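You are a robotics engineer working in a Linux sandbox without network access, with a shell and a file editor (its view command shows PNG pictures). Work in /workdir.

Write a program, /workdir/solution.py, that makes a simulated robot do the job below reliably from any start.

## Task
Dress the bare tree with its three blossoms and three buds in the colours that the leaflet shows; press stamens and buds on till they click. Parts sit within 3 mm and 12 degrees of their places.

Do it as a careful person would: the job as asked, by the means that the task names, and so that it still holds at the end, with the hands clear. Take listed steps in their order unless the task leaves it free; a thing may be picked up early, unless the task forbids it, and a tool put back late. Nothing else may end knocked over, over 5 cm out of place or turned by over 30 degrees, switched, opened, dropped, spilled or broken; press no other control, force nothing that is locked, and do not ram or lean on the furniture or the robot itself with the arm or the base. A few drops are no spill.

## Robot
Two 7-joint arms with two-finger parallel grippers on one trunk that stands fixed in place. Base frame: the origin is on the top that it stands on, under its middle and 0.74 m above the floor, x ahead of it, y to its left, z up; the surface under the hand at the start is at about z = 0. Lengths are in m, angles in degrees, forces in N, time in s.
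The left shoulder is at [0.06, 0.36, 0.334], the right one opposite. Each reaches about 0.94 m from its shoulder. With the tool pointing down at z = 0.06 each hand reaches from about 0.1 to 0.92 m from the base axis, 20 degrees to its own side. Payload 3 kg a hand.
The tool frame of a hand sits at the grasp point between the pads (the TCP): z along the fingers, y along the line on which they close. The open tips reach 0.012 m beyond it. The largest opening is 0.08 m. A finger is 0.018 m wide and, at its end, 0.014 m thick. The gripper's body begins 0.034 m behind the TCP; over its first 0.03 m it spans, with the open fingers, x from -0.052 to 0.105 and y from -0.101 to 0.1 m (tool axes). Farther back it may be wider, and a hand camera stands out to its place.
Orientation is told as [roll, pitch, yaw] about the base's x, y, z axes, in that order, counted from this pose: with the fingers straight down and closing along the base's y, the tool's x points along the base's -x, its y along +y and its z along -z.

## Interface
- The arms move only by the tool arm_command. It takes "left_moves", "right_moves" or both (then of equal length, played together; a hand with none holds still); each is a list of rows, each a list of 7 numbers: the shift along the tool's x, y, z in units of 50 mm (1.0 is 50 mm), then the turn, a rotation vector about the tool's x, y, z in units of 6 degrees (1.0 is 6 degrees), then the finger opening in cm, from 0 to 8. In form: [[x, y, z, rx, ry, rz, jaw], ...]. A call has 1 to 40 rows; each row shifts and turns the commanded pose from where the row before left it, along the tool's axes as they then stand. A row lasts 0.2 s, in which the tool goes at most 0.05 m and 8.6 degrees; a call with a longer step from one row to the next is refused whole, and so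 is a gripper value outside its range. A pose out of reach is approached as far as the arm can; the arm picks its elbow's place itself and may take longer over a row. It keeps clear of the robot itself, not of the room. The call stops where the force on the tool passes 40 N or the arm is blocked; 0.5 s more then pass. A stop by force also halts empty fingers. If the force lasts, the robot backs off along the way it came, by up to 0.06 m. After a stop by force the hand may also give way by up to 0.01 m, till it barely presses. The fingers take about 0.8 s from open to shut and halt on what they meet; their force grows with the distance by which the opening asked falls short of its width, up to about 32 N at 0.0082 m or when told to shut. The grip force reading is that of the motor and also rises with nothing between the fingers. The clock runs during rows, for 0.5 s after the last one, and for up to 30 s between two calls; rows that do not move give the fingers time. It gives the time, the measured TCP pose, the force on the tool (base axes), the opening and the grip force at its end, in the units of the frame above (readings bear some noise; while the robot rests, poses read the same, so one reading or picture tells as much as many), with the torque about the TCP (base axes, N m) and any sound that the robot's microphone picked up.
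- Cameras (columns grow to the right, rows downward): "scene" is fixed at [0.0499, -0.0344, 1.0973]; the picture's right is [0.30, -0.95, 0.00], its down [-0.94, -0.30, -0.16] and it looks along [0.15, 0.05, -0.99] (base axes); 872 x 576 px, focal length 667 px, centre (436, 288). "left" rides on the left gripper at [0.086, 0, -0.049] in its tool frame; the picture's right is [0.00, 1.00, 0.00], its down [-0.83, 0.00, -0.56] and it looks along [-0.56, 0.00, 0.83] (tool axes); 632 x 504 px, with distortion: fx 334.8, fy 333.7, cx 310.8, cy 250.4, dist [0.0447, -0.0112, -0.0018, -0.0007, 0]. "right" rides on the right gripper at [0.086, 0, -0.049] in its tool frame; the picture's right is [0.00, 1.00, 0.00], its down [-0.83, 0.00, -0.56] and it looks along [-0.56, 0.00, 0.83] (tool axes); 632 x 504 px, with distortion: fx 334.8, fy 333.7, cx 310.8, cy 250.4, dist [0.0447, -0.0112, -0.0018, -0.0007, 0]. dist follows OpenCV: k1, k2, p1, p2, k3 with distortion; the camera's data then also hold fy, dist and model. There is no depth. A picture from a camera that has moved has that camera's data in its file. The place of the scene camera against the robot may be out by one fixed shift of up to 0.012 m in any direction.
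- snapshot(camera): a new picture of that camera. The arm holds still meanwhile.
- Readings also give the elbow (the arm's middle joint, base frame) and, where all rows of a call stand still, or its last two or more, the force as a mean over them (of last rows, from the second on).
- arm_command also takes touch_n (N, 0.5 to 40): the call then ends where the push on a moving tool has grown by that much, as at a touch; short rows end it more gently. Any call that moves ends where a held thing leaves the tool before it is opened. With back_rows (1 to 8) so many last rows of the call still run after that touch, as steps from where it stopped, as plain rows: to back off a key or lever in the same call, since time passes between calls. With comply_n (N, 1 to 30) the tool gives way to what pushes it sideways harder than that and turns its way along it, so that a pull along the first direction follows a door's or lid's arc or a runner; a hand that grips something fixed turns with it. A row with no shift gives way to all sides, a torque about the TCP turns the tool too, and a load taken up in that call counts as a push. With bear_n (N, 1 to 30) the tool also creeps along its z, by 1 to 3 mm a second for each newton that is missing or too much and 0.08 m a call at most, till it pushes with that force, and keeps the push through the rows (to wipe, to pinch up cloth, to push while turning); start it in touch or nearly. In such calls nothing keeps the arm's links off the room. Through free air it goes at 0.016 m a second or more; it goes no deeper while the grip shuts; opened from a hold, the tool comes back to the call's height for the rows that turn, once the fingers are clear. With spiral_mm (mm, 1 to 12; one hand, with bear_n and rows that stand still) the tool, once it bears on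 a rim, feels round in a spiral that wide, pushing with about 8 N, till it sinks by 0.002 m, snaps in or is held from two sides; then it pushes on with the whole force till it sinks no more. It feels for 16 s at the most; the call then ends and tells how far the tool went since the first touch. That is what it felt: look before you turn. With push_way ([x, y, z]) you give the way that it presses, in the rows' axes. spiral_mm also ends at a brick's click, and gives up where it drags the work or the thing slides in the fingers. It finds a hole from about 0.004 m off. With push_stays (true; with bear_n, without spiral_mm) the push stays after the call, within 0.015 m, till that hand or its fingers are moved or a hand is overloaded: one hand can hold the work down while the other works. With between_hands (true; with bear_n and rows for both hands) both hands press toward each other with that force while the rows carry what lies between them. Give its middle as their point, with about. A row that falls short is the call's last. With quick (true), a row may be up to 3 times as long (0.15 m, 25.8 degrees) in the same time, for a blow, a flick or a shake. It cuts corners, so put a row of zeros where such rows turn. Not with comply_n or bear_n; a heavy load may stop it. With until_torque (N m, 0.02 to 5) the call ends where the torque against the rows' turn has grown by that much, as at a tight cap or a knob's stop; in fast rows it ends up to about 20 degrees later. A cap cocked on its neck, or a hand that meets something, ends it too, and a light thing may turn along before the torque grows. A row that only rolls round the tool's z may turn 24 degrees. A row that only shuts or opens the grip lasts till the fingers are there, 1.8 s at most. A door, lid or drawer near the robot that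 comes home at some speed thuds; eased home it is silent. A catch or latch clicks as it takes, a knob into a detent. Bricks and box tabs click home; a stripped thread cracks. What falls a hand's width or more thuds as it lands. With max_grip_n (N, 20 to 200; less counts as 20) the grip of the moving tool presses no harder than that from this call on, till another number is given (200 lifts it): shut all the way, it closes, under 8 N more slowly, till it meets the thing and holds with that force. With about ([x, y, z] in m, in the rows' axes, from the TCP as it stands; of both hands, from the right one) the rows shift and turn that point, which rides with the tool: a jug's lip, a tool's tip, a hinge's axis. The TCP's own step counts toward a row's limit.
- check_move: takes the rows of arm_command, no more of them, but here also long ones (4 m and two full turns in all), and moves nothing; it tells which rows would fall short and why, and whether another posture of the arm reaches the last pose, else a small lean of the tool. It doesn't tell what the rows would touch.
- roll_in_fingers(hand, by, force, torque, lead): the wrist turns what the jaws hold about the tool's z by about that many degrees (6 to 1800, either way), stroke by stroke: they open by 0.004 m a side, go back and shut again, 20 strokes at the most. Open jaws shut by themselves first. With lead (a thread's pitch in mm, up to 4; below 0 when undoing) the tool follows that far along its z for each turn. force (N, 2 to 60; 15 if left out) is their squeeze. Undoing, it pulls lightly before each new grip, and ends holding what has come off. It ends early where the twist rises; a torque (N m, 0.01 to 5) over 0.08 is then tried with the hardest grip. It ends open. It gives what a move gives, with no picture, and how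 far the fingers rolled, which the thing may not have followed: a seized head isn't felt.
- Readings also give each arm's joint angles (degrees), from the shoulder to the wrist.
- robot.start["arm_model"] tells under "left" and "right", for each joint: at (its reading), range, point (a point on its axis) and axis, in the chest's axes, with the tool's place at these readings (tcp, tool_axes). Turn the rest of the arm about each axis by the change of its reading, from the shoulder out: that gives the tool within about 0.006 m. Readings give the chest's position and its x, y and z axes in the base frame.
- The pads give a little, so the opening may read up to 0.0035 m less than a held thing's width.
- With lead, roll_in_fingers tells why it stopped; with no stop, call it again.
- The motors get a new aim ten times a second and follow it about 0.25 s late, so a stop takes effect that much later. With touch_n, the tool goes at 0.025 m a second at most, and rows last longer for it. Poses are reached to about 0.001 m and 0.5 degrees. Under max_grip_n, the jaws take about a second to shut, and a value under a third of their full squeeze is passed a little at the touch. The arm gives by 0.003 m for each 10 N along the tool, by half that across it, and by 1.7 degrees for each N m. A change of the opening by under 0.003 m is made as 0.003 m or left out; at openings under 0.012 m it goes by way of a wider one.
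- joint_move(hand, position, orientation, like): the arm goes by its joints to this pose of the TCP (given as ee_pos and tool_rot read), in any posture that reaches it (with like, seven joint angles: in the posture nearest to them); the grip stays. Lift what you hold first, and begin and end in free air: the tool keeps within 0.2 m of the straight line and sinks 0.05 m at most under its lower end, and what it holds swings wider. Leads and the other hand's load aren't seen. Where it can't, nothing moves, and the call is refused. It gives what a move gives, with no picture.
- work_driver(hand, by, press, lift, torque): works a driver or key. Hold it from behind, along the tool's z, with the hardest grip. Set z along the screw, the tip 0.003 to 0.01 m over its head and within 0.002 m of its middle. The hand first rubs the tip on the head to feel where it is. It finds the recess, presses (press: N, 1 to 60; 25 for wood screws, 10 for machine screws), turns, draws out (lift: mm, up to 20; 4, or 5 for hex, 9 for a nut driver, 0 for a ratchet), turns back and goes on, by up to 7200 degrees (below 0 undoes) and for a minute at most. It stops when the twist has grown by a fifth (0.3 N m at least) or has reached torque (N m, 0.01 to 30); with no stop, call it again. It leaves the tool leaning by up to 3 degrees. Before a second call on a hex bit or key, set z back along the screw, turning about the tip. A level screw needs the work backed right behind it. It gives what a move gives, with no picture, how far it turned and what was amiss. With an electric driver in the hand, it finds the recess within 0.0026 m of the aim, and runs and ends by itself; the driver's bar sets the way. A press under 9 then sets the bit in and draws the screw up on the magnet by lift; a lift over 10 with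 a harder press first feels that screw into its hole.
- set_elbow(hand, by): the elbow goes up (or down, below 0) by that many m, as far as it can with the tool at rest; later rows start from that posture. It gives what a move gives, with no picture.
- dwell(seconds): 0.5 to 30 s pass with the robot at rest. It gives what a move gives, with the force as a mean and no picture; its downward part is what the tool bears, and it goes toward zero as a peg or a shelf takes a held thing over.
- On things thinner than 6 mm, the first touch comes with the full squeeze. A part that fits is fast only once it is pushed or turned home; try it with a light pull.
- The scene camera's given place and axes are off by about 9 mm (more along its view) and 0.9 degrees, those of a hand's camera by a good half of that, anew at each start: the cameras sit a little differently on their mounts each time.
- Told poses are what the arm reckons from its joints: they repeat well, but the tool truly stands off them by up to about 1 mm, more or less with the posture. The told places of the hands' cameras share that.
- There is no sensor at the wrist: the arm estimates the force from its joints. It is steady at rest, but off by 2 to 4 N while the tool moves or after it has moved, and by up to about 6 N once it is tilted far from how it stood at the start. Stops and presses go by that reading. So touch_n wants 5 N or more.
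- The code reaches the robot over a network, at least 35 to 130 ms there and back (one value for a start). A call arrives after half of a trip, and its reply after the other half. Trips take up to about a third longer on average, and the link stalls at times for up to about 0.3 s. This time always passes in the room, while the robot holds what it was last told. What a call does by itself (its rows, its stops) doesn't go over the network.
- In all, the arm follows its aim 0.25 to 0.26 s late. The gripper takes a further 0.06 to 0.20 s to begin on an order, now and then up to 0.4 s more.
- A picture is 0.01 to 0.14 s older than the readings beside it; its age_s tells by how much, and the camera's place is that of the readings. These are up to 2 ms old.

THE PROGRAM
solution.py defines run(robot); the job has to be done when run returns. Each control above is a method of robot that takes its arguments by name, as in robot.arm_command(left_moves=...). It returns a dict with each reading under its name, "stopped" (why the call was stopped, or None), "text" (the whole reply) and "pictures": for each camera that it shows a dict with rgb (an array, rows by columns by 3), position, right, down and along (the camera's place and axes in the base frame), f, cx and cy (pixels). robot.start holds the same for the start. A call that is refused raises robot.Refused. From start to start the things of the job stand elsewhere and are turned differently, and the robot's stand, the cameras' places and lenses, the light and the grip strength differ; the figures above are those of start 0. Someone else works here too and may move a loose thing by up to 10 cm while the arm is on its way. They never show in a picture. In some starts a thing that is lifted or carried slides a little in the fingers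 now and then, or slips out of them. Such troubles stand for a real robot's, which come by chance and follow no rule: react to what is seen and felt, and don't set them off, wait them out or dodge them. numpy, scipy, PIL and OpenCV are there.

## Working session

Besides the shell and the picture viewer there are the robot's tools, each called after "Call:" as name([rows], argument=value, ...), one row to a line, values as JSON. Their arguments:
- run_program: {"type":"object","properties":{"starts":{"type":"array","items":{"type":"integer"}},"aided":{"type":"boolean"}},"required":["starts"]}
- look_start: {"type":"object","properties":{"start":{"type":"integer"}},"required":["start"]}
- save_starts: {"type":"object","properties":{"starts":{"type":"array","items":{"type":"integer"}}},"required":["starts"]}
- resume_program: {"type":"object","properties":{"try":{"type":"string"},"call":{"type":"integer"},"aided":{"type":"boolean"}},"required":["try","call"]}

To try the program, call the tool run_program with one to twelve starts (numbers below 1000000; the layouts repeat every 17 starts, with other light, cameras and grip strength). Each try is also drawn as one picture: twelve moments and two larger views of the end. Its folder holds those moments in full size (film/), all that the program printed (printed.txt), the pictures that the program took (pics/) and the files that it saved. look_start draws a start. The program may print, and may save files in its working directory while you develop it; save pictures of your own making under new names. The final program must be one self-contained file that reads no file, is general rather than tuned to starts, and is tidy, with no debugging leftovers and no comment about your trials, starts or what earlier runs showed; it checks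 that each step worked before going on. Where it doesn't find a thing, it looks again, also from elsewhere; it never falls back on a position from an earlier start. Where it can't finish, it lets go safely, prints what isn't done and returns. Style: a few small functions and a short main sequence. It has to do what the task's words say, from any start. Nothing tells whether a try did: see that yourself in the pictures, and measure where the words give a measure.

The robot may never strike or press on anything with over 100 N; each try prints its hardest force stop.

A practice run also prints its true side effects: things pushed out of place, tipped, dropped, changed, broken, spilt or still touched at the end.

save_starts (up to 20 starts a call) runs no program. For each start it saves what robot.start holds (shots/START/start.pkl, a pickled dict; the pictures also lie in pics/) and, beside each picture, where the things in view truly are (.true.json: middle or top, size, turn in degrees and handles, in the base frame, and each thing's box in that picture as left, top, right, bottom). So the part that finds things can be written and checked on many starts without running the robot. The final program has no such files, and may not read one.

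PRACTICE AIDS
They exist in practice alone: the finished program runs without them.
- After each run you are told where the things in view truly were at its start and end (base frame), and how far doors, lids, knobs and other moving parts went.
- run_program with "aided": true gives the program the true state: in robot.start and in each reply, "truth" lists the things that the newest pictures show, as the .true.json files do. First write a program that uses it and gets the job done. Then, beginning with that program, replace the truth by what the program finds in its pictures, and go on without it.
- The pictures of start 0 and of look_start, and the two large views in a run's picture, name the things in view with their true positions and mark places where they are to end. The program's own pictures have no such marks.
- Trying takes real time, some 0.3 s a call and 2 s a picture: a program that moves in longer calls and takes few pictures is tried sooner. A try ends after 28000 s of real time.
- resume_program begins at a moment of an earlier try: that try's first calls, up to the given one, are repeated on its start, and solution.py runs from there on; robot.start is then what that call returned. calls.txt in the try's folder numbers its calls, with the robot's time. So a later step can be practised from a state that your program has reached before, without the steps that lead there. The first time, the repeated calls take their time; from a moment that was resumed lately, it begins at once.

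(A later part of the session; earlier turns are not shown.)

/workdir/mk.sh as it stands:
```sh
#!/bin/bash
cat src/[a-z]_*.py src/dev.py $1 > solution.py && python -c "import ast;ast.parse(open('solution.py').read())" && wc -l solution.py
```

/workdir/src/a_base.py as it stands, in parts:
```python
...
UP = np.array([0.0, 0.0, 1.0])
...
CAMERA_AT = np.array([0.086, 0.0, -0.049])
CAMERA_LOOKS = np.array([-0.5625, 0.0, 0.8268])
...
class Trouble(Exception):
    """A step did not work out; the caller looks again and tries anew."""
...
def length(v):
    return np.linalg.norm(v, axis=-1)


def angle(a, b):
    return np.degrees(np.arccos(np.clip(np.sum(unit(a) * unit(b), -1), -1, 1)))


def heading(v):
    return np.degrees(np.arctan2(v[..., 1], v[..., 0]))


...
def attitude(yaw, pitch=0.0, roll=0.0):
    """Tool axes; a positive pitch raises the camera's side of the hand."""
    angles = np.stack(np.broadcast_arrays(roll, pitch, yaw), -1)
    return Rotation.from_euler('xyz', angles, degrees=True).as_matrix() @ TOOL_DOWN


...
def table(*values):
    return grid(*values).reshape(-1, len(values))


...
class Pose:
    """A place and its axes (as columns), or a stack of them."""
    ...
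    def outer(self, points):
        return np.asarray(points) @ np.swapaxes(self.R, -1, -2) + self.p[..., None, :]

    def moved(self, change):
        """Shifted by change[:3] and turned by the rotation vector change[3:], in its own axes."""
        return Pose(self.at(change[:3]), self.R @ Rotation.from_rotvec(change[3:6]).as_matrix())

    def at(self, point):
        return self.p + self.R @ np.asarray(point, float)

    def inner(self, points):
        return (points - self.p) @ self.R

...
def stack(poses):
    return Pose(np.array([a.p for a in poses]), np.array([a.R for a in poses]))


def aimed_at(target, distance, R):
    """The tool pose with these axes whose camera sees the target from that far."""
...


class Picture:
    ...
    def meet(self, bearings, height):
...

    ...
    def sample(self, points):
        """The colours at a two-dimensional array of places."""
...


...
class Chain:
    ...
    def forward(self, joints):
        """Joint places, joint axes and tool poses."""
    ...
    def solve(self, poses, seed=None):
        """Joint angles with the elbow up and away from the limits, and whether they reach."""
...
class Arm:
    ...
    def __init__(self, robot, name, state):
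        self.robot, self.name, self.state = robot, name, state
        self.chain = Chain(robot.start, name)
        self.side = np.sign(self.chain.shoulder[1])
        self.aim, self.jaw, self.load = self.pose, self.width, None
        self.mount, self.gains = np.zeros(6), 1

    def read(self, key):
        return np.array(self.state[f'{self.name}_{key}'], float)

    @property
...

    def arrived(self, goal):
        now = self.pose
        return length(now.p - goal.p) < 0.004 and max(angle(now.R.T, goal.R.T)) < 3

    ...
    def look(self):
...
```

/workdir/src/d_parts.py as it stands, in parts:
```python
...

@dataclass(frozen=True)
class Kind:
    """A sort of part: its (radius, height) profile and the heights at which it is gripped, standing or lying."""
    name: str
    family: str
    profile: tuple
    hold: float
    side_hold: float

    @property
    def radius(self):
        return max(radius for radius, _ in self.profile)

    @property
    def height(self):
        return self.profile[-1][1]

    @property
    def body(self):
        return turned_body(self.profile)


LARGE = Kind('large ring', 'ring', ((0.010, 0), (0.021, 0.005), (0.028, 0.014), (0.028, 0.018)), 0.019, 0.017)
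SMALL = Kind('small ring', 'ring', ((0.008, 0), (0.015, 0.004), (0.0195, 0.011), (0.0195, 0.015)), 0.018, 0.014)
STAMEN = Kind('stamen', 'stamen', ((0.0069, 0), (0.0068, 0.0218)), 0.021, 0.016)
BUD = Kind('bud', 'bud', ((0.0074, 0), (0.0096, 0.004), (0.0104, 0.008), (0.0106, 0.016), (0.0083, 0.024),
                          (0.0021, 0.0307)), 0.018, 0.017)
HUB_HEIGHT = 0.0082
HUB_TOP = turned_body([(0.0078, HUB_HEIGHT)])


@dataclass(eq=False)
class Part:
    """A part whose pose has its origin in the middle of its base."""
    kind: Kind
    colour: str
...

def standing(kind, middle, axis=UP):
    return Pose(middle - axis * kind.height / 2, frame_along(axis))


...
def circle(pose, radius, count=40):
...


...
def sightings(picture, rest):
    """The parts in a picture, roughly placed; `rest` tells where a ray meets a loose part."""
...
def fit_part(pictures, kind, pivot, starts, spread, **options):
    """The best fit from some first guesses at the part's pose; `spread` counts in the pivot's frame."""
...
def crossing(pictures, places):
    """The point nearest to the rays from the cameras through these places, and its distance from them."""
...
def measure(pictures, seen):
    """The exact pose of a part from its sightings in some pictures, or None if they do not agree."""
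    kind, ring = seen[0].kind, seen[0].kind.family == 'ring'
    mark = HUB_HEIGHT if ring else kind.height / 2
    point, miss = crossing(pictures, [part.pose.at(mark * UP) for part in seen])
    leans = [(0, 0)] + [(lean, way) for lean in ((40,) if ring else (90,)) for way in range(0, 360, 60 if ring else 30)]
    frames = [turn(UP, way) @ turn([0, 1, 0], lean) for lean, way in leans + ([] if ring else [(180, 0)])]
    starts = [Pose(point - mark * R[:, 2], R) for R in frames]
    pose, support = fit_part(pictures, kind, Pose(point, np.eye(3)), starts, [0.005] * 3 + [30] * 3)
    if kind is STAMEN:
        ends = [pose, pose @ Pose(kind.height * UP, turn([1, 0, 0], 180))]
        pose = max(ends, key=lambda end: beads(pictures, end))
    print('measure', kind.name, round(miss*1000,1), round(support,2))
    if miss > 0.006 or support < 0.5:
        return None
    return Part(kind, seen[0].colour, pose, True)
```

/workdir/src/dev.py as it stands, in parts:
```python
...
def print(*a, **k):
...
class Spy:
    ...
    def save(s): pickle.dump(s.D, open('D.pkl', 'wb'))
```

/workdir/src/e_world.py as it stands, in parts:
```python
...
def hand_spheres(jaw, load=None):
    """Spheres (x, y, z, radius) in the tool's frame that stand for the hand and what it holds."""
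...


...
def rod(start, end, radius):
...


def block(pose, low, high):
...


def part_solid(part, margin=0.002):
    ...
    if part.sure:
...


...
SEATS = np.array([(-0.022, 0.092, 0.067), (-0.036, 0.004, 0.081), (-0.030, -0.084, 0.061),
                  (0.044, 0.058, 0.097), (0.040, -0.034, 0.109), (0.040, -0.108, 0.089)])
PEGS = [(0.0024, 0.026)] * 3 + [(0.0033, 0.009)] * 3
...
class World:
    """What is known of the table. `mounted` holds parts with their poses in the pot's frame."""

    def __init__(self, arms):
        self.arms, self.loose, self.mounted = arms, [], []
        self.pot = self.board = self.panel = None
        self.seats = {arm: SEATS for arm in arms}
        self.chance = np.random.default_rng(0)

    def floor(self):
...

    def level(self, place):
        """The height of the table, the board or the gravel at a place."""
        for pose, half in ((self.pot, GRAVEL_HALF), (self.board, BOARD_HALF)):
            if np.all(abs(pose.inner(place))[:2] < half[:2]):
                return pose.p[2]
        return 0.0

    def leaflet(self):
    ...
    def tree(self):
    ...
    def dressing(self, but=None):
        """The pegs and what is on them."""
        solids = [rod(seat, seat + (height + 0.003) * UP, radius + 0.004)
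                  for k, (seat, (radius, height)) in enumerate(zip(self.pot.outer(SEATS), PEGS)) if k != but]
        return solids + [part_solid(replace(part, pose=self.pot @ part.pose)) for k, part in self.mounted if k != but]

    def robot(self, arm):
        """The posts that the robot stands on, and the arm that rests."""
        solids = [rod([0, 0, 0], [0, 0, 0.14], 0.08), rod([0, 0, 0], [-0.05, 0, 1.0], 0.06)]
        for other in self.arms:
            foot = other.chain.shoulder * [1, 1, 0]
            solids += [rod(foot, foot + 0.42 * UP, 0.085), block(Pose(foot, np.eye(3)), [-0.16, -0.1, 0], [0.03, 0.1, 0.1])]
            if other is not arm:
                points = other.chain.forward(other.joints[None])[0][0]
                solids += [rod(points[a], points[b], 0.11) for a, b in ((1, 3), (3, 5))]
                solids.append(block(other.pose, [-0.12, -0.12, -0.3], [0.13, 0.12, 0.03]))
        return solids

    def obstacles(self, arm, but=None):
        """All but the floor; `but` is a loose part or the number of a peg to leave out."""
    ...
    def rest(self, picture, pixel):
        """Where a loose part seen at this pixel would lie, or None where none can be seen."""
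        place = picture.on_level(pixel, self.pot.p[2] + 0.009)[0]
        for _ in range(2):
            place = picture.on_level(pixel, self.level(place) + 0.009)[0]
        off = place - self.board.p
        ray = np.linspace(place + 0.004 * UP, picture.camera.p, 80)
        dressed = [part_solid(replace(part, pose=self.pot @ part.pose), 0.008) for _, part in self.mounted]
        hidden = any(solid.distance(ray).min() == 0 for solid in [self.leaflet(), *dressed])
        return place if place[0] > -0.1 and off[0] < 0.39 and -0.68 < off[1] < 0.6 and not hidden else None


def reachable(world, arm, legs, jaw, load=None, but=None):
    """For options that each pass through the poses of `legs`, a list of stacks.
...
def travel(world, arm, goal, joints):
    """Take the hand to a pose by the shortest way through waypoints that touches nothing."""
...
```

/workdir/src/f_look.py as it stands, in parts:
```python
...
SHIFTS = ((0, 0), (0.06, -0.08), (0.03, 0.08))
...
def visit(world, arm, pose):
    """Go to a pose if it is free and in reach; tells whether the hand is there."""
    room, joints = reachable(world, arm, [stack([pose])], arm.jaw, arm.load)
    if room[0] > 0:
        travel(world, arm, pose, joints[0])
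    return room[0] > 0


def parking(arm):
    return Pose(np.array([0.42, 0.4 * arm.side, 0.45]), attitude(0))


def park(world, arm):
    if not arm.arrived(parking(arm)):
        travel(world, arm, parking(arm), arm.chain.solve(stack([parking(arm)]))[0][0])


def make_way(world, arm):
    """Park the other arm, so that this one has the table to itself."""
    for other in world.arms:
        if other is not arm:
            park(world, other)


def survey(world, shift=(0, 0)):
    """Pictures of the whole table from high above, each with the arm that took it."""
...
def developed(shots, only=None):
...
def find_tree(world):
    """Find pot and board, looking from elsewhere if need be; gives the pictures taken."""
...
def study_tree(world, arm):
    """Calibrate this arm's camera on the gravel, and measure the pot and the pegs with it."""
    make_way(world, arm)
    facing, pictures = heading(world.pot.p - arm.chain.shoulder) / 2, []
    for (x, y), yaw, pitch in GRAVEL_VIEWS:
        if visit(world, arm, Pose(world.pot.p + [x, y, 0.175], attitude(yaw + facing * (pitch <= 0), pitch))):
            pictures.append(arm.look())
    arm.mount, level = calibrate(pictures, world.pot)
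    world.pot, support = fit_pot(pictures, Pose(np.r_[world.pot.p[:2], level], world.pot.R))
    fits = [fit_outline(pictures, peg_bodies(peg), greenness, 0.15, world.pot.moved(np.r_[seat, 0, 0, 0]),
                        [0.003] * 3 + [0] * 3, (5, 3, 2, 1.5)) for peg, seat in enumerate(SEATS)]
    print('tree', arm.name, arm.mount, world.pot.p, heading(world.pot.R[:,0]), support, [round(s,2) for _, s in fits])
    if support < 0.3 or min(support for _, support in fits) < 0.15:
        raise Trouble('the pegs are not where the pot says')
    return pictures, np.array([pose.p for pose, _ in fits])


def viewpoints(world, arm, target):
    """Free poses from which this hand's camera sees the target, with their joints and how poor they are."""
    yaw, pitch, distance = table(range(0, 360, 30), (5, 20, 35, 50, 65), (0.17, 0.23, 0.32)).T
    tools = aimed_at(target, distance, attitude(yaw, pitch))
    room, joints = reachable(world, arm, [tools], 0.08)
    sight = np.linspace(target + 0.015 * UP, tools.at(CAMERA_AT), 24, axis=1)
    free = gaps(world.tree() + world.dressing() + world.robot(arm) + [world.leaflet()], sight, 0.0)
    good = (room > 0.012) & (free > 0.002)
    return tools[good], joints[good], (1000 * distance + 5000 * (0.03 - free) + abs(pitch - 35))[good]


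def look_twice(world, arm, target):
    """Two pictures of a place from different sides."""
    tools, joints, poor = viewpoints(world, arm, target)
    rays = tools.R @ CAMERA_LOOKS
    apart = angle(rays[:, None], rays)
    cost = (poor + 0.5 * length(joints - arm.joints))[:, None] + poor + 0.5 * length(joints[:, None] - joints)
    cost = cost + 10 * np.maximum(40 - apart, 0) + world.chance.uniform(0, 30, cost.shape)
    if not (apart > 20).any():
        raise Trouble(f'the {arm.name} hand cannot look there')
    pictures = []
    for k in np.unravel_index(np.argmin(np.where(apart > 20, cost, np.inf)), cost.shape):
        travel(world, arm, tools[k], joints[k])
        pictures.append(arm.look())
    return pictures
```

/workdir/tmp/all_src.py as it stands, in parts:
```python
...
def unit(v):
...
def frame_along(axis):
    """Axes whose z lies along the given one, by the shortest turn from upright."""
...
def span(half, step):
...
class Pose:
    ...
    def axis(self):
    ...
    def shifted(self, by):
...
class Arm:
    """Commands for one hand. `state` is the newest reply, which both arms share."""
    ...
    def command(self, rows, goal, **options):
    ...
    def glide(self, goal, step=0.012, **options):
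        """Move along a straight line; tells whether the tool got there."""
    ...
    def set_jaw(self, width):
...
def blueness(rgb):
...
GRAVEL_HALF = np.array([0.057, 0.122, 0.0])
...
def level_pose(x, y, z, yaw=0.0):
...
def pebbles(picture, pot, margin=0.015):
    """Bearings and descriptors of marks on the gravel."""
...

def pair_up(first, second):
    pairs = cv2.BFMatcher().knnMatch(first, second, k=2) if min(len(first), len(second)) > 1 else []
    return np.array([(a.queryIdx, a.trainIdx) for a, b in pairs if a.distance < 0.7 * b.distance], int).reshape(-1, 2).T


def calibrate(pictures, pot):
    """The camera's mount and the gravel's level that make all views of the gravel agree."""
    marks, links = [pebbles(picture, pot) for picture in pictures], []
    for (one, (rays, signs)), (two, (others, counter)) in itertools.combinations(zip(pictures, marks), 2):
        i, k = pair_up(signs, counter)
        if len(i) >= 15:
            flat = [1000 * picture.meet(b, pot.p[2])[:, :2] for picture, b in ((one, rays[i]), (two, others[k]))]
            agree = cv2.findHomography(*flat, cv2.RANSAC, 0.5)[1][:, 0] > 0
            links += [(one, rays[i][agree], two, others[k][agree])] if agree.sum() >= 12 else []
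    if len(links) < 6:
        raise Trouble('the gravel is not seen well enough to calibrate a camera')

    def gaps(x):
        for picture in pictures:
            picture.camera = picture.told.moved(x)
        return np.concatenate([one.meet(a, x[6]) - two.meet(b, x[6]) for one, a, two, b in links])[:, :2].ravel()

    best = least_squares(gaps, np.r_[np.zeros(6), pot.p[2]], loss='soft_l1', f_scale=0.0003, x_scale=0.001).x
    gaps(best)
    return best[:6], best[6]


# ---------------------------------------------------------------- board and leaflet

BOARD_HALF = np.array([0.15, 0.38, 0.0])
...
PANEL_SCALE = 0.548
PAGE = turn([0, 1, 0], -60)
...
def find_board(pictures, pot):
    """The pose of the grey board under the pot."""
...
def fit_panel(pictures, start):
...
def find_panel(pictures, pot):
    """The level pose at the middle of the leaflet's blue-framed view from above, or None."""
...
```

View /workdir/tmp/m.png

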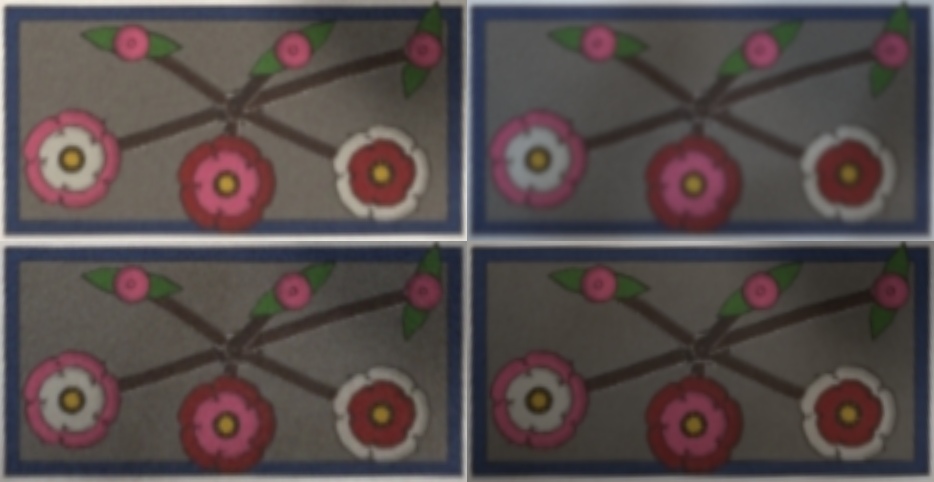

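```bash
cd /workdir && cp -r src tmp/src_before_handling && python - <<'E'
import re
def sub(f,a,b):
    s=open(f).read(); assert s.count(a)==1,(f,a,s.count(a)); open(f,'w').write(s.replace(a,b))
# base: parking belongs to the arm
sub('src/a_base.py',"""        self.mount, self.gains = np.zeros(6), 1

""","""        self.mount, self.gains = np.zeros(6), 1
        self.parking = Pose(np.array([0.42, 0.4 * self.side, 0.45]), attitude(0))
        self.parked_joints = self.chain.solve(stack([self.parking]))[0]

""")
sub('src/a_base.py',"""    def arrived(self, goal):""","""    @property
    def push(self):
        return self.read('ft_force')[2]

    def arrived(self, goal):""")
sub('src/e_world.py',"""        \"\"\"The posts that the robot stands on, and the arm that rests.\"\"\"""","""        \"\"\"The posts that the robot stands on, and the other arm as it is parked.\"\"\"""")
sub('src/e_world.py',"""            solids += [rod(foot, foot + 0.42 * UP, 0.085), block(Pose(foot, np.eye(3)), [-0.16, -0.1, 0], [0.03, 0.1, 0.1])]
            if other is not arm:
                points = other.chain.forward(other.joints[None])[0][0]
                solids += [rod(points[a], points[b], 0.11) for a, b in ((1, 3), (3, 5))]
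                solids.append(block(other.pose, [-0.12, -0.12, -0.3], [0.13, 0.12, 0.03]))
""","""            solids += [rod(foot, foot + 0.1 * UP, 0.085 if other is arm else 0.1),
                       rod(foot + 0.1 * UP, foot + 0.42 * UP, 0.105 if other is arm else 0.15),
                       block(Pose(foot, np.eye(3)), [-0.16, -0.1, 0], [0.03, 0.1, 0.1])]
            if other is not arm:
                points = other.chain.forward(other.parked_joints)[0][0]
                solids += [rod(points[a], points[b], 0.11) for a, b in ((1, 3), (3, 5))]
                solids.append(block(other.parking, [-0.12, -0.12, -0.3], [0.13, 0.12, 0.03]))
""")
sub('src/e_world.py',"""        self.pot = self.board = self.panel = None
        self.seats = {arm: SEATS for arm in arms}
""","""        self.pot = self.board = self.panel = None
        self.seats, self.marks = SEATS, []
""")
sub('src/e_world.py',"""    def level(self, place):
        \"\"\"The height of the table, the board or the gravel at a place.\"\"\"
        for pose, half in ((self.pot, GRAVEL_HALF), (self.board, BOARD_HALF)):
            if np.all(abs(pose.inner(place))[:2] < half[:2]):
                return pose.p[2]
        return 0.0
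""","""    def level(self, places):
        \"\"\"The height of the gravel, the board or the table at these places.\"\"\"
        tops = ((self.pot, GRAVEL_HALF), (self.board, BOARD_HALF))
        return np.max([pose.p[2] * (abs(pose.inner(places)) < half)[..., :2].all(-1) for pose, half in tops], 0)
""")
sub('src/f_look.py',"""def parking(arm):
    return Pose(np.array([0.42, 0.4 * arm.side, 0.45]), attitude(0))


def park(world, arm):
    if not arm.arrived(parking(arm)):
        travel(world, arm, parking(arm), arm.chain.solve(stack([parking(arm)]))[0][0])
""","""def park(world, arm):
    if not arm.arrived(arm.parking):
        travel(world, arm, arm.parking, arm.parked_joints[0])
""")
sub('src/f_look.py',"""    make_way(world, arm)
    facing, pictures""","""    make_way(world, arm)
    facing, pictures""")
sub('src/f_look.py',"""    return pictures, np.array([pose.p for pose, _ in fits])
""","""    world.seats = world.pot.inner(np.array([pose.p for pose, _ in fits]))
    world.marks = [landmarks(picture, world.pot) for picture in pictures]
    return pictures
""")
sub('src/b_fit.py',"""def pair_up(first, second):""","""def landmarks(picture, pot):
    \"\"\"The marks on the gravel with their places in the pot's frame.\"\"\"
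    rays, signs = pebbles(picture, pot, -0.003)
    return pot.inner(picture.meet(rays, pot.p[2])), signs


def pair_up(first, second):""")
open('src/b_fit.py','a').write('''
def track(picture, pot, marks):
    """The pot's pose as this one picture shows it, from the landmarks on its gravel."""
    rays, signs = pebbles(picture, pot, 0.03)
    pairs = [(pair_up(signs, known), places) for places, known in marks]
    rays, places = np.concatenate([rays[i] for (i, _), _ in pairs]), np.concatenate([p[k] for (_, k), p in pairs])
    flat = [1000 * points[:, :2] for points in (places, picture.meet(rays, pot.p[2]))]
    agree = cv2.estimateAffinePartial2D(*flat, ransacReprojThreshold=1)[1][:, 0] > 0 if len(rays) > 30 else []
    if sum(agree) < 30:
        raise Trouble('the gravel is not where it was')

    def gaps(x):
        seen = picture.camera.inner(pot.moved(x).outer(places[agree]))
        return np.r_[(seen / seen[:, 2:] - rays[agree])[:, :2].ravel(), x[2], 0.2 * x[3:5]]

    return pot.moved(least_squares(gaps, np.zeros(6), loss='soft_l1', f_scale=0.002, x_scale=0.001).x)

''')
sub('src/b_fit.py',"return best[:6], best[6]\n\n\ndef track","return best[:6], best[6]\n\n\ndef track")
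sub('src/d_parts.py',"""    point, miss = crossing(pictures, [part.pose.at(mark * UP) for part in seen])
""","""    point, miss = crossing(pictures, [part.pose.at(mark * UP) for part in seen])
    if miss > 0.006:
        return None
""")
sub('src/d_parts.py',"""    if miss > 0.006 or support < 0.5:
        return None
    return Part(kind, seen[0].colour, pose, True)
""","""    return Part(kind, seen[0].colour, pose, True) if support >= 0.5 else None

""")
s=open('src/f_look.py').read().rstrip()+'''


def read_leaflet(world):
    """The parts as they are to sit on the tree, each with its peg, in the leaflet's order."""
    for arm in sorted(world.arms, key=lambda arm: length(arm.pose.p - world.panel.p)):
        make_way(world, arm)
        if visit(world, arm, aimed_at(world.panel.p, 0.24, attitude(heading(world.panel.R[:, 0])))):
            picture = arm.look()
            panel, support = fit_panel([picture], world.panel)
            if support > 0.6:
                world.panel = panel
                return (printed_rings(picture, panel, LARGE) + printed_rings(picture, panel, SMALL)
                        + [Job(peg, STAMEN, 'yellow') for peg in (0, 1, 2)] + [Job(peg, BUD, 'pink') for peg in (3, 4, 5)])
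    raise Trouble('the leaflet cannot be read')


def printed_rings(picture, panel, kind):
    """Which colour of ring of this size the leaflet's view from above shows on each blossom's peg."""
    page, redness = panel @ Pose(np.zeros(3), PAGE), []
    for seat in SEATS[:3]:
        middle = page @ Pose(PANEL_SCALE * seat * [1, 1, 0], np.eye(3))
        petals = picture.sample(circle(middle, PANEL_SCALE * (kind.radius - 0.0055))[None])
        redness.append(-np.median(blueness(petals)))
    return [Job(peg, kind, ('white', 'pink', 'red')[rank]) for peg, rank in enumerate(np.argsort(np.argsort(redness)))]


def gather(parts):
    """One part for each cluster of sightings: a measured one, else of the sort that most of them name."""
    found = []
    while parts:
        near = [part for part in parts if length(part.middle - parts[0].middle) < 0.022 - 0.008 * part.sure]
        found.append(max(near, key=lambda part: (part.sure, sum(str(part) == str(other) for other in near))))
        parts = [part for part in parts if part not in near]
    return found


def list_loose(world, pictures):
    world.loose = gather([part for picture in pictures for part in sightings(picture, world.rest)])


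def inspect(world, part):
    """Look closely at where a part should lie, and put down what lies about there instead."""
    world.loose.remove(part)
    world.loose.append(replace(part, sure=False))
    pictures = look_twice(world, part.middle)
    first, second = (sightings(picture, world.rest) for picture in pictures)
    pairs = [(a, b) for a, b in itertools.product(first, second) if a.kind.family == b.kind.family
             and max(length(a.middle - part.middle), length(b.middle - part.middle)) < 0.07]
    measured = [measure(pictures, pair) for pair in pairs]
    world.loose = gather([found for found in measured if found] + world.loose[:-1] + first + second)

'''
a=s.index('def viewpoints'); b=s.index('def read_leaflet')
s=s[:a]+'''def viewpoints(world, arm, target):
    """Free poses from which this hand's camera sees the target, with their joints and how poor they are."""
    yaw, pitch, distance = table(range(0, 360, 30), (5, 20, 35, 50, 65), (0.17, 0.23, 0.32)).T
    tools = aimed_at(target, distance, attitude(yaw, pitch))
    room, joints = reachable(world, arm, [tools], 0.08)
    sight = np.linspace(target + 0.015 * UP, tools.at(CAMERA_AT), 24, axis=1)
    free = gaps(world.tree() + world.dressing() + world.robot(arm) + [world.leaflet()], sight, 0.0)
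    good = (room > 0.012) & (free > 0.002)
    return tools[good], joints[good], (1000 * distance + 5000 * (0.03 - free) + abs(pitch - 35))[good]


def look_twice(world, target):
    """Two pictures of a place from different sides, by the hand on its side of the table if it can."""
    for arm in sorted(world.arms, key=lambda arm: length(arm.chain.shoulder - target) - 0.2 * arm.pose.p[2] ** 0):
        tools, joints, poor = viewpoints(world, arm, target)
        rays = tools.R @ CAMERA_LOOKS
        apart = angle(rays[:, None], rays)
        if (apart > 25).any():
            cost = (poor + 0.5 * length(joints - arm.joints))[:, None] + poor + 0.5 * length(joints[:, None] - joints)
            cost = cost + 10 * np.maximum(40 - apart, 0) + world.chance.uniform(0, 30, cost.shape)
            pictures = []
            for k in np.unravel_index(np.argmin(np.where(apart > 25, cost, np.inf)), cost.shape):
                go(world, arm, tools[k], joints[k])
                pictures.append(arm.look())
            return pictures
    raise Trouble('no hand can look there')


'''.replace(" - 0.2 * arm.pose.p[2] ** 0","")+s[b:]
s=s.replace('''        travel(world, arm, pose, joints[0])
    return room[0] > 0''','''        go(world, arm, pose, joints[0])
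    return room[0] > 0''').replace('''def make_way(world, arm):
    """Park the other arm, so that this one has the table to itself."""
    for other in world.arms:
        if other is not arm:
            park(world, other)
''','''def go(world, arm, goal, joints):
    """Park the other arm, so that this one has the table to itself, and travel."""
    for other in world.arms:
        if other is not arm:
            park(world, other)
    travel(world, arm, goal, joints)
''').replace("        make_way(world, arm)\n","").replace("    make_way(world, arm)\n","")
open('src/f_look.py','w').write(s+'\n')
E
grep -n make_way src/*; tail -c 300 src/e_world.py | cat -A | tail -3
```

```text
            return$
    raise Trouble(f'the {arm.name} arm finds no free way')$
$
```

```bash
cd /workdir && python - <<'E'
def sub(f,a,b):
    s=open(f).read(); assert s.count(a)==1,(f,a,s.count(a)); open(f,'w').write(s.replace(a,b))
sub('src/e_world.py',"""    def level(self, places):""","""    def level(self, places, margin=0.0):""")
sub('src/e_world.py',"(abs(pose.inner(places)) < half)[..., :2]","(abs(pose.inner(places)) < half + margin)[..., :2]")
sub('src/d_parts.py','''    """A sort of part: its (radius, height) profile and the heights at which it is gripped, standing or lying."""
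    name: str
    family: str
    profile: tuple
    hold: float
    side_hold: float
''','''    """A sort of part."""
    name: str
    family: str
    profile: tuple     # (radius, height) pairs
    hold: float        # the height at which it is gripped when it stands
    side_hold: float   # the same when it lies
    steady: float      # the tilt from which it still falls upright
    rise: float        # how high its base sits over its peg's seat
''')
s=open('src/d_parts.py').read()
a=s.index('LARGE = Kind'); b=s.index('HUB_TOP =')
s=s[:a]+'''HUB_HEIGHT = 0.0082
LARGE = Kind('large ring', 'ring', ((0.010, 0), (0.021, 0.005), (0.028, 0.014), (0.028, 0.018)), 0.019, 0.017, 104, 0)
SMALL = Kind('small ring', 'ring', ((0.008, 0), (0.015, 0.004), (0.0195, 0.011), (0.0195, 0.015)),
             0.018, 0.014, 104, HUB_HEIGHT)
STAMEN = Kind('stamen', 'stamen', ((0.0069, 0), (0.0068, 0.0218)), 0.021, 0.016, 19, 0.018)
BUD = Kind('bud', 'bud', ((0.0074, 0), (0.0096, 0.004), (0.0104, 0.008), (0.0106, 0.016), (0.0083, 0.024), (0.0021, 0.0307)),
           0.018, 0.017, 19, 0)
'''+s[b:]
s=s.replace('''def standing(kind, middle''','''@dataclass(frozen=True)
class Job:
    """A part that is to sit on a peg."""
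    peg: int
    kind: Kind
    colour: str

    def fits(self, part):
        return (part.kind, part.colour) == (self.kind, self.colour)

    def __str__(self):
        return f'{self.colour} {self.kind.name} on peg {self.peg + 1}'


def standing(kind, middle''')
open('src/d_parts.py','w').write(s)
sub('src/e_world.py','''    """What is known of the table. `mounted` holds parts with their poses in the pot's frame."""''','''    """What is known of the table: loose parts, jobs done, and the poses of pot, board and leaflet."""''')
sub('src/e_world.py',"self.arms, self.loose, self.mounted = arms, [], []","self.arms, self.loose, self.done = arms, [], []")
sub('src/e_world.py',"""        return solids + [part_solid(replace(part, pose=self.pot @ part.pose)) for k, part in self.mounted if k != but]
""","""        return solids + [part_solid(self.seated(job)) for job in self.done if job.peg != but]

    def seated(self, job, pot=None):
        \"\"\"The job's part as it is to sit.\"\"\"
        place = (pot or self.pot).at(self.seats[job.peg] + job.kind.rise * UP)
        return Part(job.kind, job.colour, Pose(place, np.eye(3)), True)
""")
sub('src/e_world.py',"dressed = [part_solid(replace(part, pose=self.pot @ part.pose), 0.008) for _, part in self.mounted]","dressed = [part_solid(self.seated(job), 0.008) for job in self.done]")
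sub('src/f_look.py',"""    measured = [measure(pictures, pair) for pair in pairs]
    world.loose = gather([found for found in measured if found] + world.loose[:-1] + first + second)
""","""    measured = [settled(world, found) for pair in pairs if (found := measure(pictures, pair))]
    world.loose = gather(measured + world.loose[:-1] + first + second)
""")
sub('src/f_look.py',"def inspect(world, part):",'''def settled(world, part):
    """A part that seems to stand on a level top is set exactly upright on it."""
    place = part.pose.at(HUB_HEIGHT * UP)
    levels = world.level(circle(Pose(place, np.eye(3)), part.kind.profile[0][0]))
    if part.tilt < 15 and np.ptp(levels) == 0 and abs(place[2] - HUB_HEIGHT - levels[0]) < 0.003:
        return replace(part, pose=level_pose(*place[:2], levels[0]))
    return part


def inspect(world, part):''')
E
cat > src/g_grip.py <<'E'
# ---------------------------------------------------------------- taking parts and putting them down

PITCHES = np.array([-28, -14, 0, 13, 26, 39, 52])


@dataclass
class Grip:
    """A way to take a part, and how often that part will have to be put down before it goes on its peg."""
    arm: Arm
    tool: Pose
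    joints: np.ndarray
    jaw: float
    width: float
    load: Part
    regrips: int
    cost: float


def approach(tools):
    """Where the hand waits before it goes down to these poses."""
    return tools.shifted(0.05 * unit(UP - tools.axis))


def sunk(world, tools, hand):
    """How far the hand's lowest point would lie under the table, the board or the gravel."""
    places = tools.outer(hand[:, :3])
    return np.max(world.level(places, 0.003) + hand[:, 3] - places[..., 2], -1)


def tilts(axis):
    """The tilt of a held part with this axis in the tool's frame, for each of the PITCHES."""
    return angle(np.einsum('kij,...j->...ki', attitude(0, PITCHES), axis), UP)


def grip_shapes(part):
    """Across the part, and end to end if it lies: the yaws that fit, the skews they allow, the width and the height."""
    kind, facing = part.kind, heading(part.pose.axis)
    if abs(part.pose.axis[2]) > 0.95:
        yield range(0, 360, 15), [0], 2 * kind.radius, kind.hold if part.tilt < 90 else kind.side_hold
        return
    yield facing + np.array([0, 180]), span(20, 10), 2 * kind.radius, kind.side_hold
    if kind.family != 'ring':
        yield facing + np.array([90, 270]), span(10, 10), kind.height, kind.height / 2


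def grips(world, arm, part, can_finish):
    """All the ways in which this arm can take the part."""
    for yaws, skews, width, height in grip_shapes(part):
        yaw, skew, pitch = table(yaws, skews, PITCHES).T
        jaw, contact = width + 0.014, np.tile(part.pose.at(height * UP), (len(yaw), 1))
        tools = Pose(contact, attitude(yaw + skew, pitch))
        lift = np.maximum(sunk(world, tools, np.vstack([hand_spheres(jaw), hand_spheres(width)])) + 0.0015, 0)
        tools = tools.shifted(lift[:, None] * UP)
        held = Pose(tools.p, attitude(yaw, pitch)).inverse @ part.pose
        room, joints = reachable(world, arm, [approach(tools), tools], jaw, but=part)
        lean = tilts(held.axis).min(-1)
        regrips = np.where(can_finish & (part.tilt < 10) & (pitch == 0), 0, 1 + (lean > part.kind.steady))
        cost = (100 * regrips + 0.3 * abs(pitch) + abs(skew) + 0.5 * np.minimum(lean, 60) + 60 * (width == part.kind.height)
                + 10000 * np.maximum(0.012 - room, 0) + 30000 * np.maximum(lift - 0.0105, 0)
                + 0.03 * length(joints - arm.parked_joints) + world.chance.uniform(0, 8, len(yaw)))
        for k in np.flatnonzero((room > 0) & (lift < 0.016)):
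            yield Grip(arm, tools[k], joints[k], jaw, width, replace(part, pose=held[k]), regrips[k], cost[k])


def best_grip(world, part, finishers):
    """The best way to take the part, or None; `finishers` are the arms that reach its peg."""
    options = [grip for arm in world.arms for grip in grips(world, arm, part, arm in finishers)]
    return min(options, key=lambda grip: grip.cost, default=None)


def still_there(arm, part):
    """Look from just above; a ring whose hub faces away gets the benefit of the doubt."""
    picture = arm.look()
    if part.kind.family == 'ring' and angle(picture.camera.p - part.middle, part.pose.axis) > 50:
        return True
    pose, support = fit_part([picture], part.kind, Pose(part.middle, np.eye(3)), [part.pose], [0.002, 0.002, 0, 5, 5, 5])
    print('still there', part, np.round((pose.p - part.pose.p) * 1000, 1), round(support, 2))
    return support > 0.3 and length(pose.p - part.pose.p) < 0.004


def holding(arm):
    return arm.load is not None and arm.width > 0.008


def take(world, part, grip):
    """Grip the part and lift it."""
    arm, above = grip.arm, approach(grip.tool)
    arm.set_jaw(grip.jaw)
    go(world, arm, above, grip.joints)
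    part.sure = False
    if not still_there(arm, part):
        raise Trouble(f'the {part} has moved')
    reached = arm.glide(grip.tool, 0.005, touch_n=8)
    if reached:
        arm.set_jaw(0)
    if not reached or not -0.0055 < arm.width - grip.width < 0.003:
        arm.set_jaw(grip.jaw)
        arm.glide(above)
        raise Trouble(f'the fingers missed the {part}')
    world.loose.remove(part)
    arm.load = replace(grip.load, pose=grip.load.pose.shifted(grip.tool.R.T @ (grip.tool.p - arm.pose.p) * [1, 0, 1]))
    if not arm.glide(above) or not holding(arm):
        raise Trouble(f'the {part} did not come up')


def free_spots(world, arm):
    """Level places on the board and the table with room around them, and how much of it."""
    places = table(span(0.2, 0.04) + 0.4, span(0.44, 0.04) + world.pot.p[1], [0])
    levels = world.level(places[:, None] + 0.04 * table([-1, 1], [-1, 1], [0]))
    places[:, 2] = levels[:, 0]
    room = np.min([solid.distance(places) for solid in world.obstacles(arm)], 0)
    good = (np.ptp(levels, axis=1) == 0) & (room > 0.055)
    return places[good], room[good]


def landing(load, tool, level):
    """The part as it will rest once the fingers have opened at this pose."""
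    part, kind = replace(load, pose=tool @ load.pose), load.kind
    if part.tilt <= kind.steady or kind.family == 'ring':
        return replace(part, pose=level_pose(*part.pose.p[:2], level))
    return replace(part, pose=standing(kind, np.r_[part.middle[:2], level + kind.radius], unit(part.pose.axis * [1, 1, 0])))


def ways_down(world, arm):
    """Poses at which the hand can let go of its load, best first, with their joints and the level under them."""
    lean, (spots, space) = tilts(arm.load.pose.axis), free_spots(world, arm)
    stands = lean.min() <= arm.load.kind.steady or arm.load.kind.family == 'ring'
    unrest = lean + 0.05 * abs(PITCHES) if stands else abs(lean - 90) + 0.05 * abs(PITCHES)
    spot, yaw = table(range(len(spots)), range(0, 360, 30)).T
    spots, space = spots[spot.astype(int)], space[spot.astype(int)]
    tools = Pose(spots, attitude(yaw, PITCHES[unrest.argmin()]))
    lift = sunk(world, tools, hand_spheres(arm.width, arm.load)) + 0.001
    tools = tools.shifted(lift[:, None] * UP)
    room, joints = reachable(world, arm, [approach(tools), tools], arm.width + 0.014, arm.load)
    cost = (200 * length(spots - arm.pose.p) + 0.1 * length(joints - arm.joints) + 3000 * (0.03 - room)
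            + 600 * np.maximum(0.11 - space, 0) + world.chance.uniform(0, 10, len(yaw)))
    return [(tools[k], joints[k], spots[k, 2]) for k in np.argsort(cost) if room[k] > 0.004 and lift[k] < lift.min() + 0.001]


def best_way_down(world, arm, finishers):
    """The way down after which the part is best placed for the next grip."""
    tried = []
    for tool, joints, level in ways_down(world, arm):
        part = landing(arm.load, tool, level)
        alike = [other for *_, other in tried if length(other.middle - part.middle) < 0.07
                 and angle(other.pose.axis, part.pose.axis) < 40]
        if not alike:
            grip = best_grip(world, part, finishers)
            tried.append((grip.cost if grip else 999, tool, joints, part))
            if tried[-1][0] < (50 if part.tilt < 45 else 160) or len(tried) > 24:
                break
    if not tried:
        raise Trouble('there is no room to put a part down')
    return min(tried, key=lambda way: way[0])[1:]


def let_go(arm, away, slack=0.014):
    arm.set_jaw(min(arm.width + slack, 0.08))
    arm.load = None
    arm.glide(away)


def put_down(world, arm, finishers):
    """Put the held part on a free spot, upright if the grip allows it."""
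    tool, joints, part = best_way_down(world, arm, finishers)
    go(world, arm, approach(tool), joints)
    arm.glide(tool.shifted(0.006 * UP), 0.005, touch_n=6)
    if not holding(arm) or arm.pose.p[2] > tool.p[2] + 0.012:
        arm.glide(approach(tool))
        raise Trouble(f'the {part} did not get down to its spot')
    arm.glide(tool.shifted(-0.0015 * UP), 0.0015, touch_n=5)
    let_go(arm, approach(tool))
    world.loose.append(replace(part, sure=False))


E
cat > src/h_mount.py <<'E'
# ---------------------------------------------------------------- putting parts on the tree

def stroke(job):
    """How far a part travels from the tip of its peg to its place."""
    return PEGS[job.peg][1] - job.kind.rise


def headroom(job):
    """How far over its place a part is let go, where the blossom leaves the fingers no room."""
    return 0.006 * (job.kind is SMALL)


def ways_to_peg(world, arm, job):
    """Free poses over the job's peg from which this hand can go straight down, best first, with their joints."""
    yaws = np.arange(0, 360, 10)
    home = world.seated(job).pose.at((job.kind.hold + headroom(job)) * UP)
    tools = Pose(np.tile(home, (len(yaws), 1)), attitude(yaws))
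    above = tools.shifted((stroke(job) + 0.03) * UP)
    room, joints = reachable(world, arm, [above, tools], 2 * job.kind.radius + 0.012, but=job.peg)
    strain = np.maximum(25 - np.minimum(joints - arm.chain.low, arm.chain.high - joints), 0).sum(1)
    cost = 5000 * np.maximum(0.015 - room, 0) + strain + 0.1 * length(joints - arm.joints) + world.chance.uniform(0, 8, len(yaws))
    return [(above[k], joints[k]) for k in np.argsort(cost) if room[k] > 0.001]


def in_fingers(arm, picture):
    """The held part's pose in the tool's frame, as the picture shows it."""
    tool, load = arm.pose, arm.load
    pose, support = fit_part([picture], load.kind, tool, [tool @ load.pose], [0.001, 0.001, 0.001, 1, 3, 0])
    held = tool.inverse @ pose
    print('in fingers', load, 'was', np.round(load.pose.p * 1000, 1), 'is', np.round(held.p * 1000, 1), np.round(np.degrees(held.axis[:2]), 1), round(support, 2))
    if support < 0.25 or angle(held.axis, -UP) > 15:
        raise Trouble(f'the {load} has slipped in the fingers')
    return held


def aim_at_peg(world, arm, job):
    """The tool pose that sets the held part in its place, from one picture of both the part and the tree."""
    picture = arm.look()
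    pot = track(picture, world.pot, world.marks)
    print('track', np.round((pot.p - world.pot.p) * 1000, 1), np.round(Rotation.from_matrix(world.pot.R.T @ pot.R).as_rotvec(degrees=True), 2))
    if length(pot.p - world.pot.p) > 0.005:
        world.pot = level_pose(*pot.p[:2], world.pot.p[2], heading(pot.R[:, 0]))
        raise Trouble('the tree has moved')
    held = in_fingers(arm, picture)
    arm.load = replace(arm.load, pose=held)
    R = frame_along(arm.aim.R @ held.axis).T @ arm.aim.R
    return Pose(world.seated(job, pot).pose.p - R @ held.p, R)


def thread(arm, job, home):
    """Bring the part down over the tip of its peg, feeling round for it if it lands beside it."""
    tip = home.shifted(stroke(job) * UP)
    if not arm.glide(tip.shifted(0.004 * UP), 0.005, touch_n=6):
        raise Trouble(f'something is in the way of the {job}')
    print('  off', np.round((arm.pose.p - tip.p) * 1000, 1))
    arm.glide(tip.shifted(-0.006 * UP), 0.001, touch_n=5)
    print('  depth', np.round((arm.pose.p - tip.p) * 1000, 1), arm.read('ft_force'))
    if arm.pose.p[2] > tip.p[2] - 0.003 and holding(arm):
        arm.command([np.zeros(6)] * 3, tip, bear_n=8, spiral_mm=3)
        print('  spiral', arm.state['text'][:400])
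        arm.aim = arm.pose
    if arm.pose.p[2] > tip.p[2] - 0.003 or not holding(arm):
        raise Trouble(f'the {job} does not find its way')


def slide_home(arm, job, home):
    """Lower a ring along its peg."""
    goal = Pose(np.r_[arm.aim.p[:2], home.p[2] + headroom(job)], home.R)
    arm.glide(goal, 0.002, touch_n=6)
    print('  slid', np.round((arm.pose.p - goal.p) * 1000, 1), arm.read('ft_force'))
    if arm.pose.p[2] > goal.p[2] + 0.003:
        raise Trouble(f'the {job} sticks')


def press_home(arm, job, home, idle):
    """Press a stamen or a bud down, a little harder each time, till it clicks."""
    while arm.push - idle < 30 and arm.aim.p[2] > home.p[2] - 0.012 and holding(arm):
        goal = arm.aim.shifted(-0.0015 * UP)
        arm.glide(goal)
        print('  press', np.round((arm.pose.p - home.p) * 1000, 1), arm.read('ft_force'), arm.state['heard'])
        if 'click' in str(arm.state['heard']):
            arm.glide(Pose(np.r_[goal.p[:2], arm.pose.p[2]], goal.R))
            return
        if arm.state['stopped']:
            break
        arm.aim = goal
    raise Trouble(f'the {job} does not click')


def mount(world, arm, job):
    """Put the part that this hand holds upright on its peg."""
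    above, joints = ways_to_peg(world, arm, job)[0]
    go(world, arm, above, joints)
    home, idle = aim_at_peg(world, arm, job), arm.push
    try:
        thread(arm, job, home)
        if job.kind.family == 'ring':
            slide_home(arm, job, home)
            in_fingers(arm, arm.look())
        else:
            press_home(arm, job, home, idle)
    except Trouble:
        arm.glide(Pose(np.r_[arm.pose.p[:2], above.p[2]], arm.aim.R), 0.005)
        raise
    let_go(arm, Pose(np.r_[arm.aim.p[:2], above.p[2]], arm.aim.R), 0.012)
    arm.look()


E
cat > main.py <<'E'
# ---------------------------------------------------------------- the job

def set_up(world):
    """Find the tree, the leaflet and the parts; gives the jobs."""
    for arm in world.arms:
        arm.glide(arm.aim.shifted((0.4 - arm.aim.p[2]) * UP), 0.04)
    shots = find_tree(world)
    close = [picture for arm in world.arms[::-1] for picture in study_tree(world, arm)]
    world.board = find_board(developed(shots), world.pot)
    world.panel = find_panel(developed(shots) + close, world.pot)
    list_loose(world, developed(shots))
    return read_leaflet(world)


def locate(world, job):
    """A measured loose part for the job, looking closely and searching afresh as needed."""
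    shifts = list(SHIFTS)
    for _ in range(12):
        fitting = [part for part in world.loose if job.fits(part)]
        doubtful = [part for part in world.loose if not part.sure and part.kind.family == job.kind.family]
        part = min(fitting, key=lambda part: (part.tilt > 10, length(part.middle - world.arms[0].pose.p * 0 - world.pot.p)), default=None)
        if part and part.sure:
            return part
        if part:
            inspect(world, part)
        elif shifts:
            list_loose(world, developed(survey(world, shifts.pop(0))))
        elif doubtful:
            inspect(world, doubtful[0])
    raise Trouble(f'no {job.colour} {job.kind.name} is to be found')


def dress(world, job):
    """Get one part on its peg; tells whether that worked."""
    finishers = [arm for arm in world.arms if ways_to_peg(world, arm, job)]
    print('JOB', job, [arm.name for arm in finishers])
    for _ in range(10):
        try:
            for arm in filter(holding, world.arms):
                put_down(world, arm, finishers)
            for arm in world.arms:
                arm.load = None
            part = locate(world, job)
            grip = best_grip(world, part, finishers)
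            if not grip:
                part.sure = False
                raise Trouble(f'no hand can take the {part}')
            print('GRIP', part, part.pose.p, part.pose.axis, grip.arm.name, 'regrips', grip.regrips, 'cost', round(grip.cost))
            take(world, part, grip)
            if grip.regrips == 0:
                mount(world, grip.arm, job)
                world.done.append(job)
                return True
        except Trouble as trouble:
            print(f'TROUBLE {trouble}; trying again')
    return False


def run(robot):
    robot = Spy(robot)
    state = dict(robot.start)
    world = World([Arm(robot, name, state) for name in ('left', 'right')])
    try:
        jobs = set_up(world)
        print([str(p) for p in world.loose])
        for job in jobs:
            robot.tag = str(job)
            print('RESULT', job, dress(world, job))
        for arm in world.arms:
            park(world, arm)
    finally:
        robot.save()
E
bash mk.sh main.py
```

```text
1516 solution.py
```

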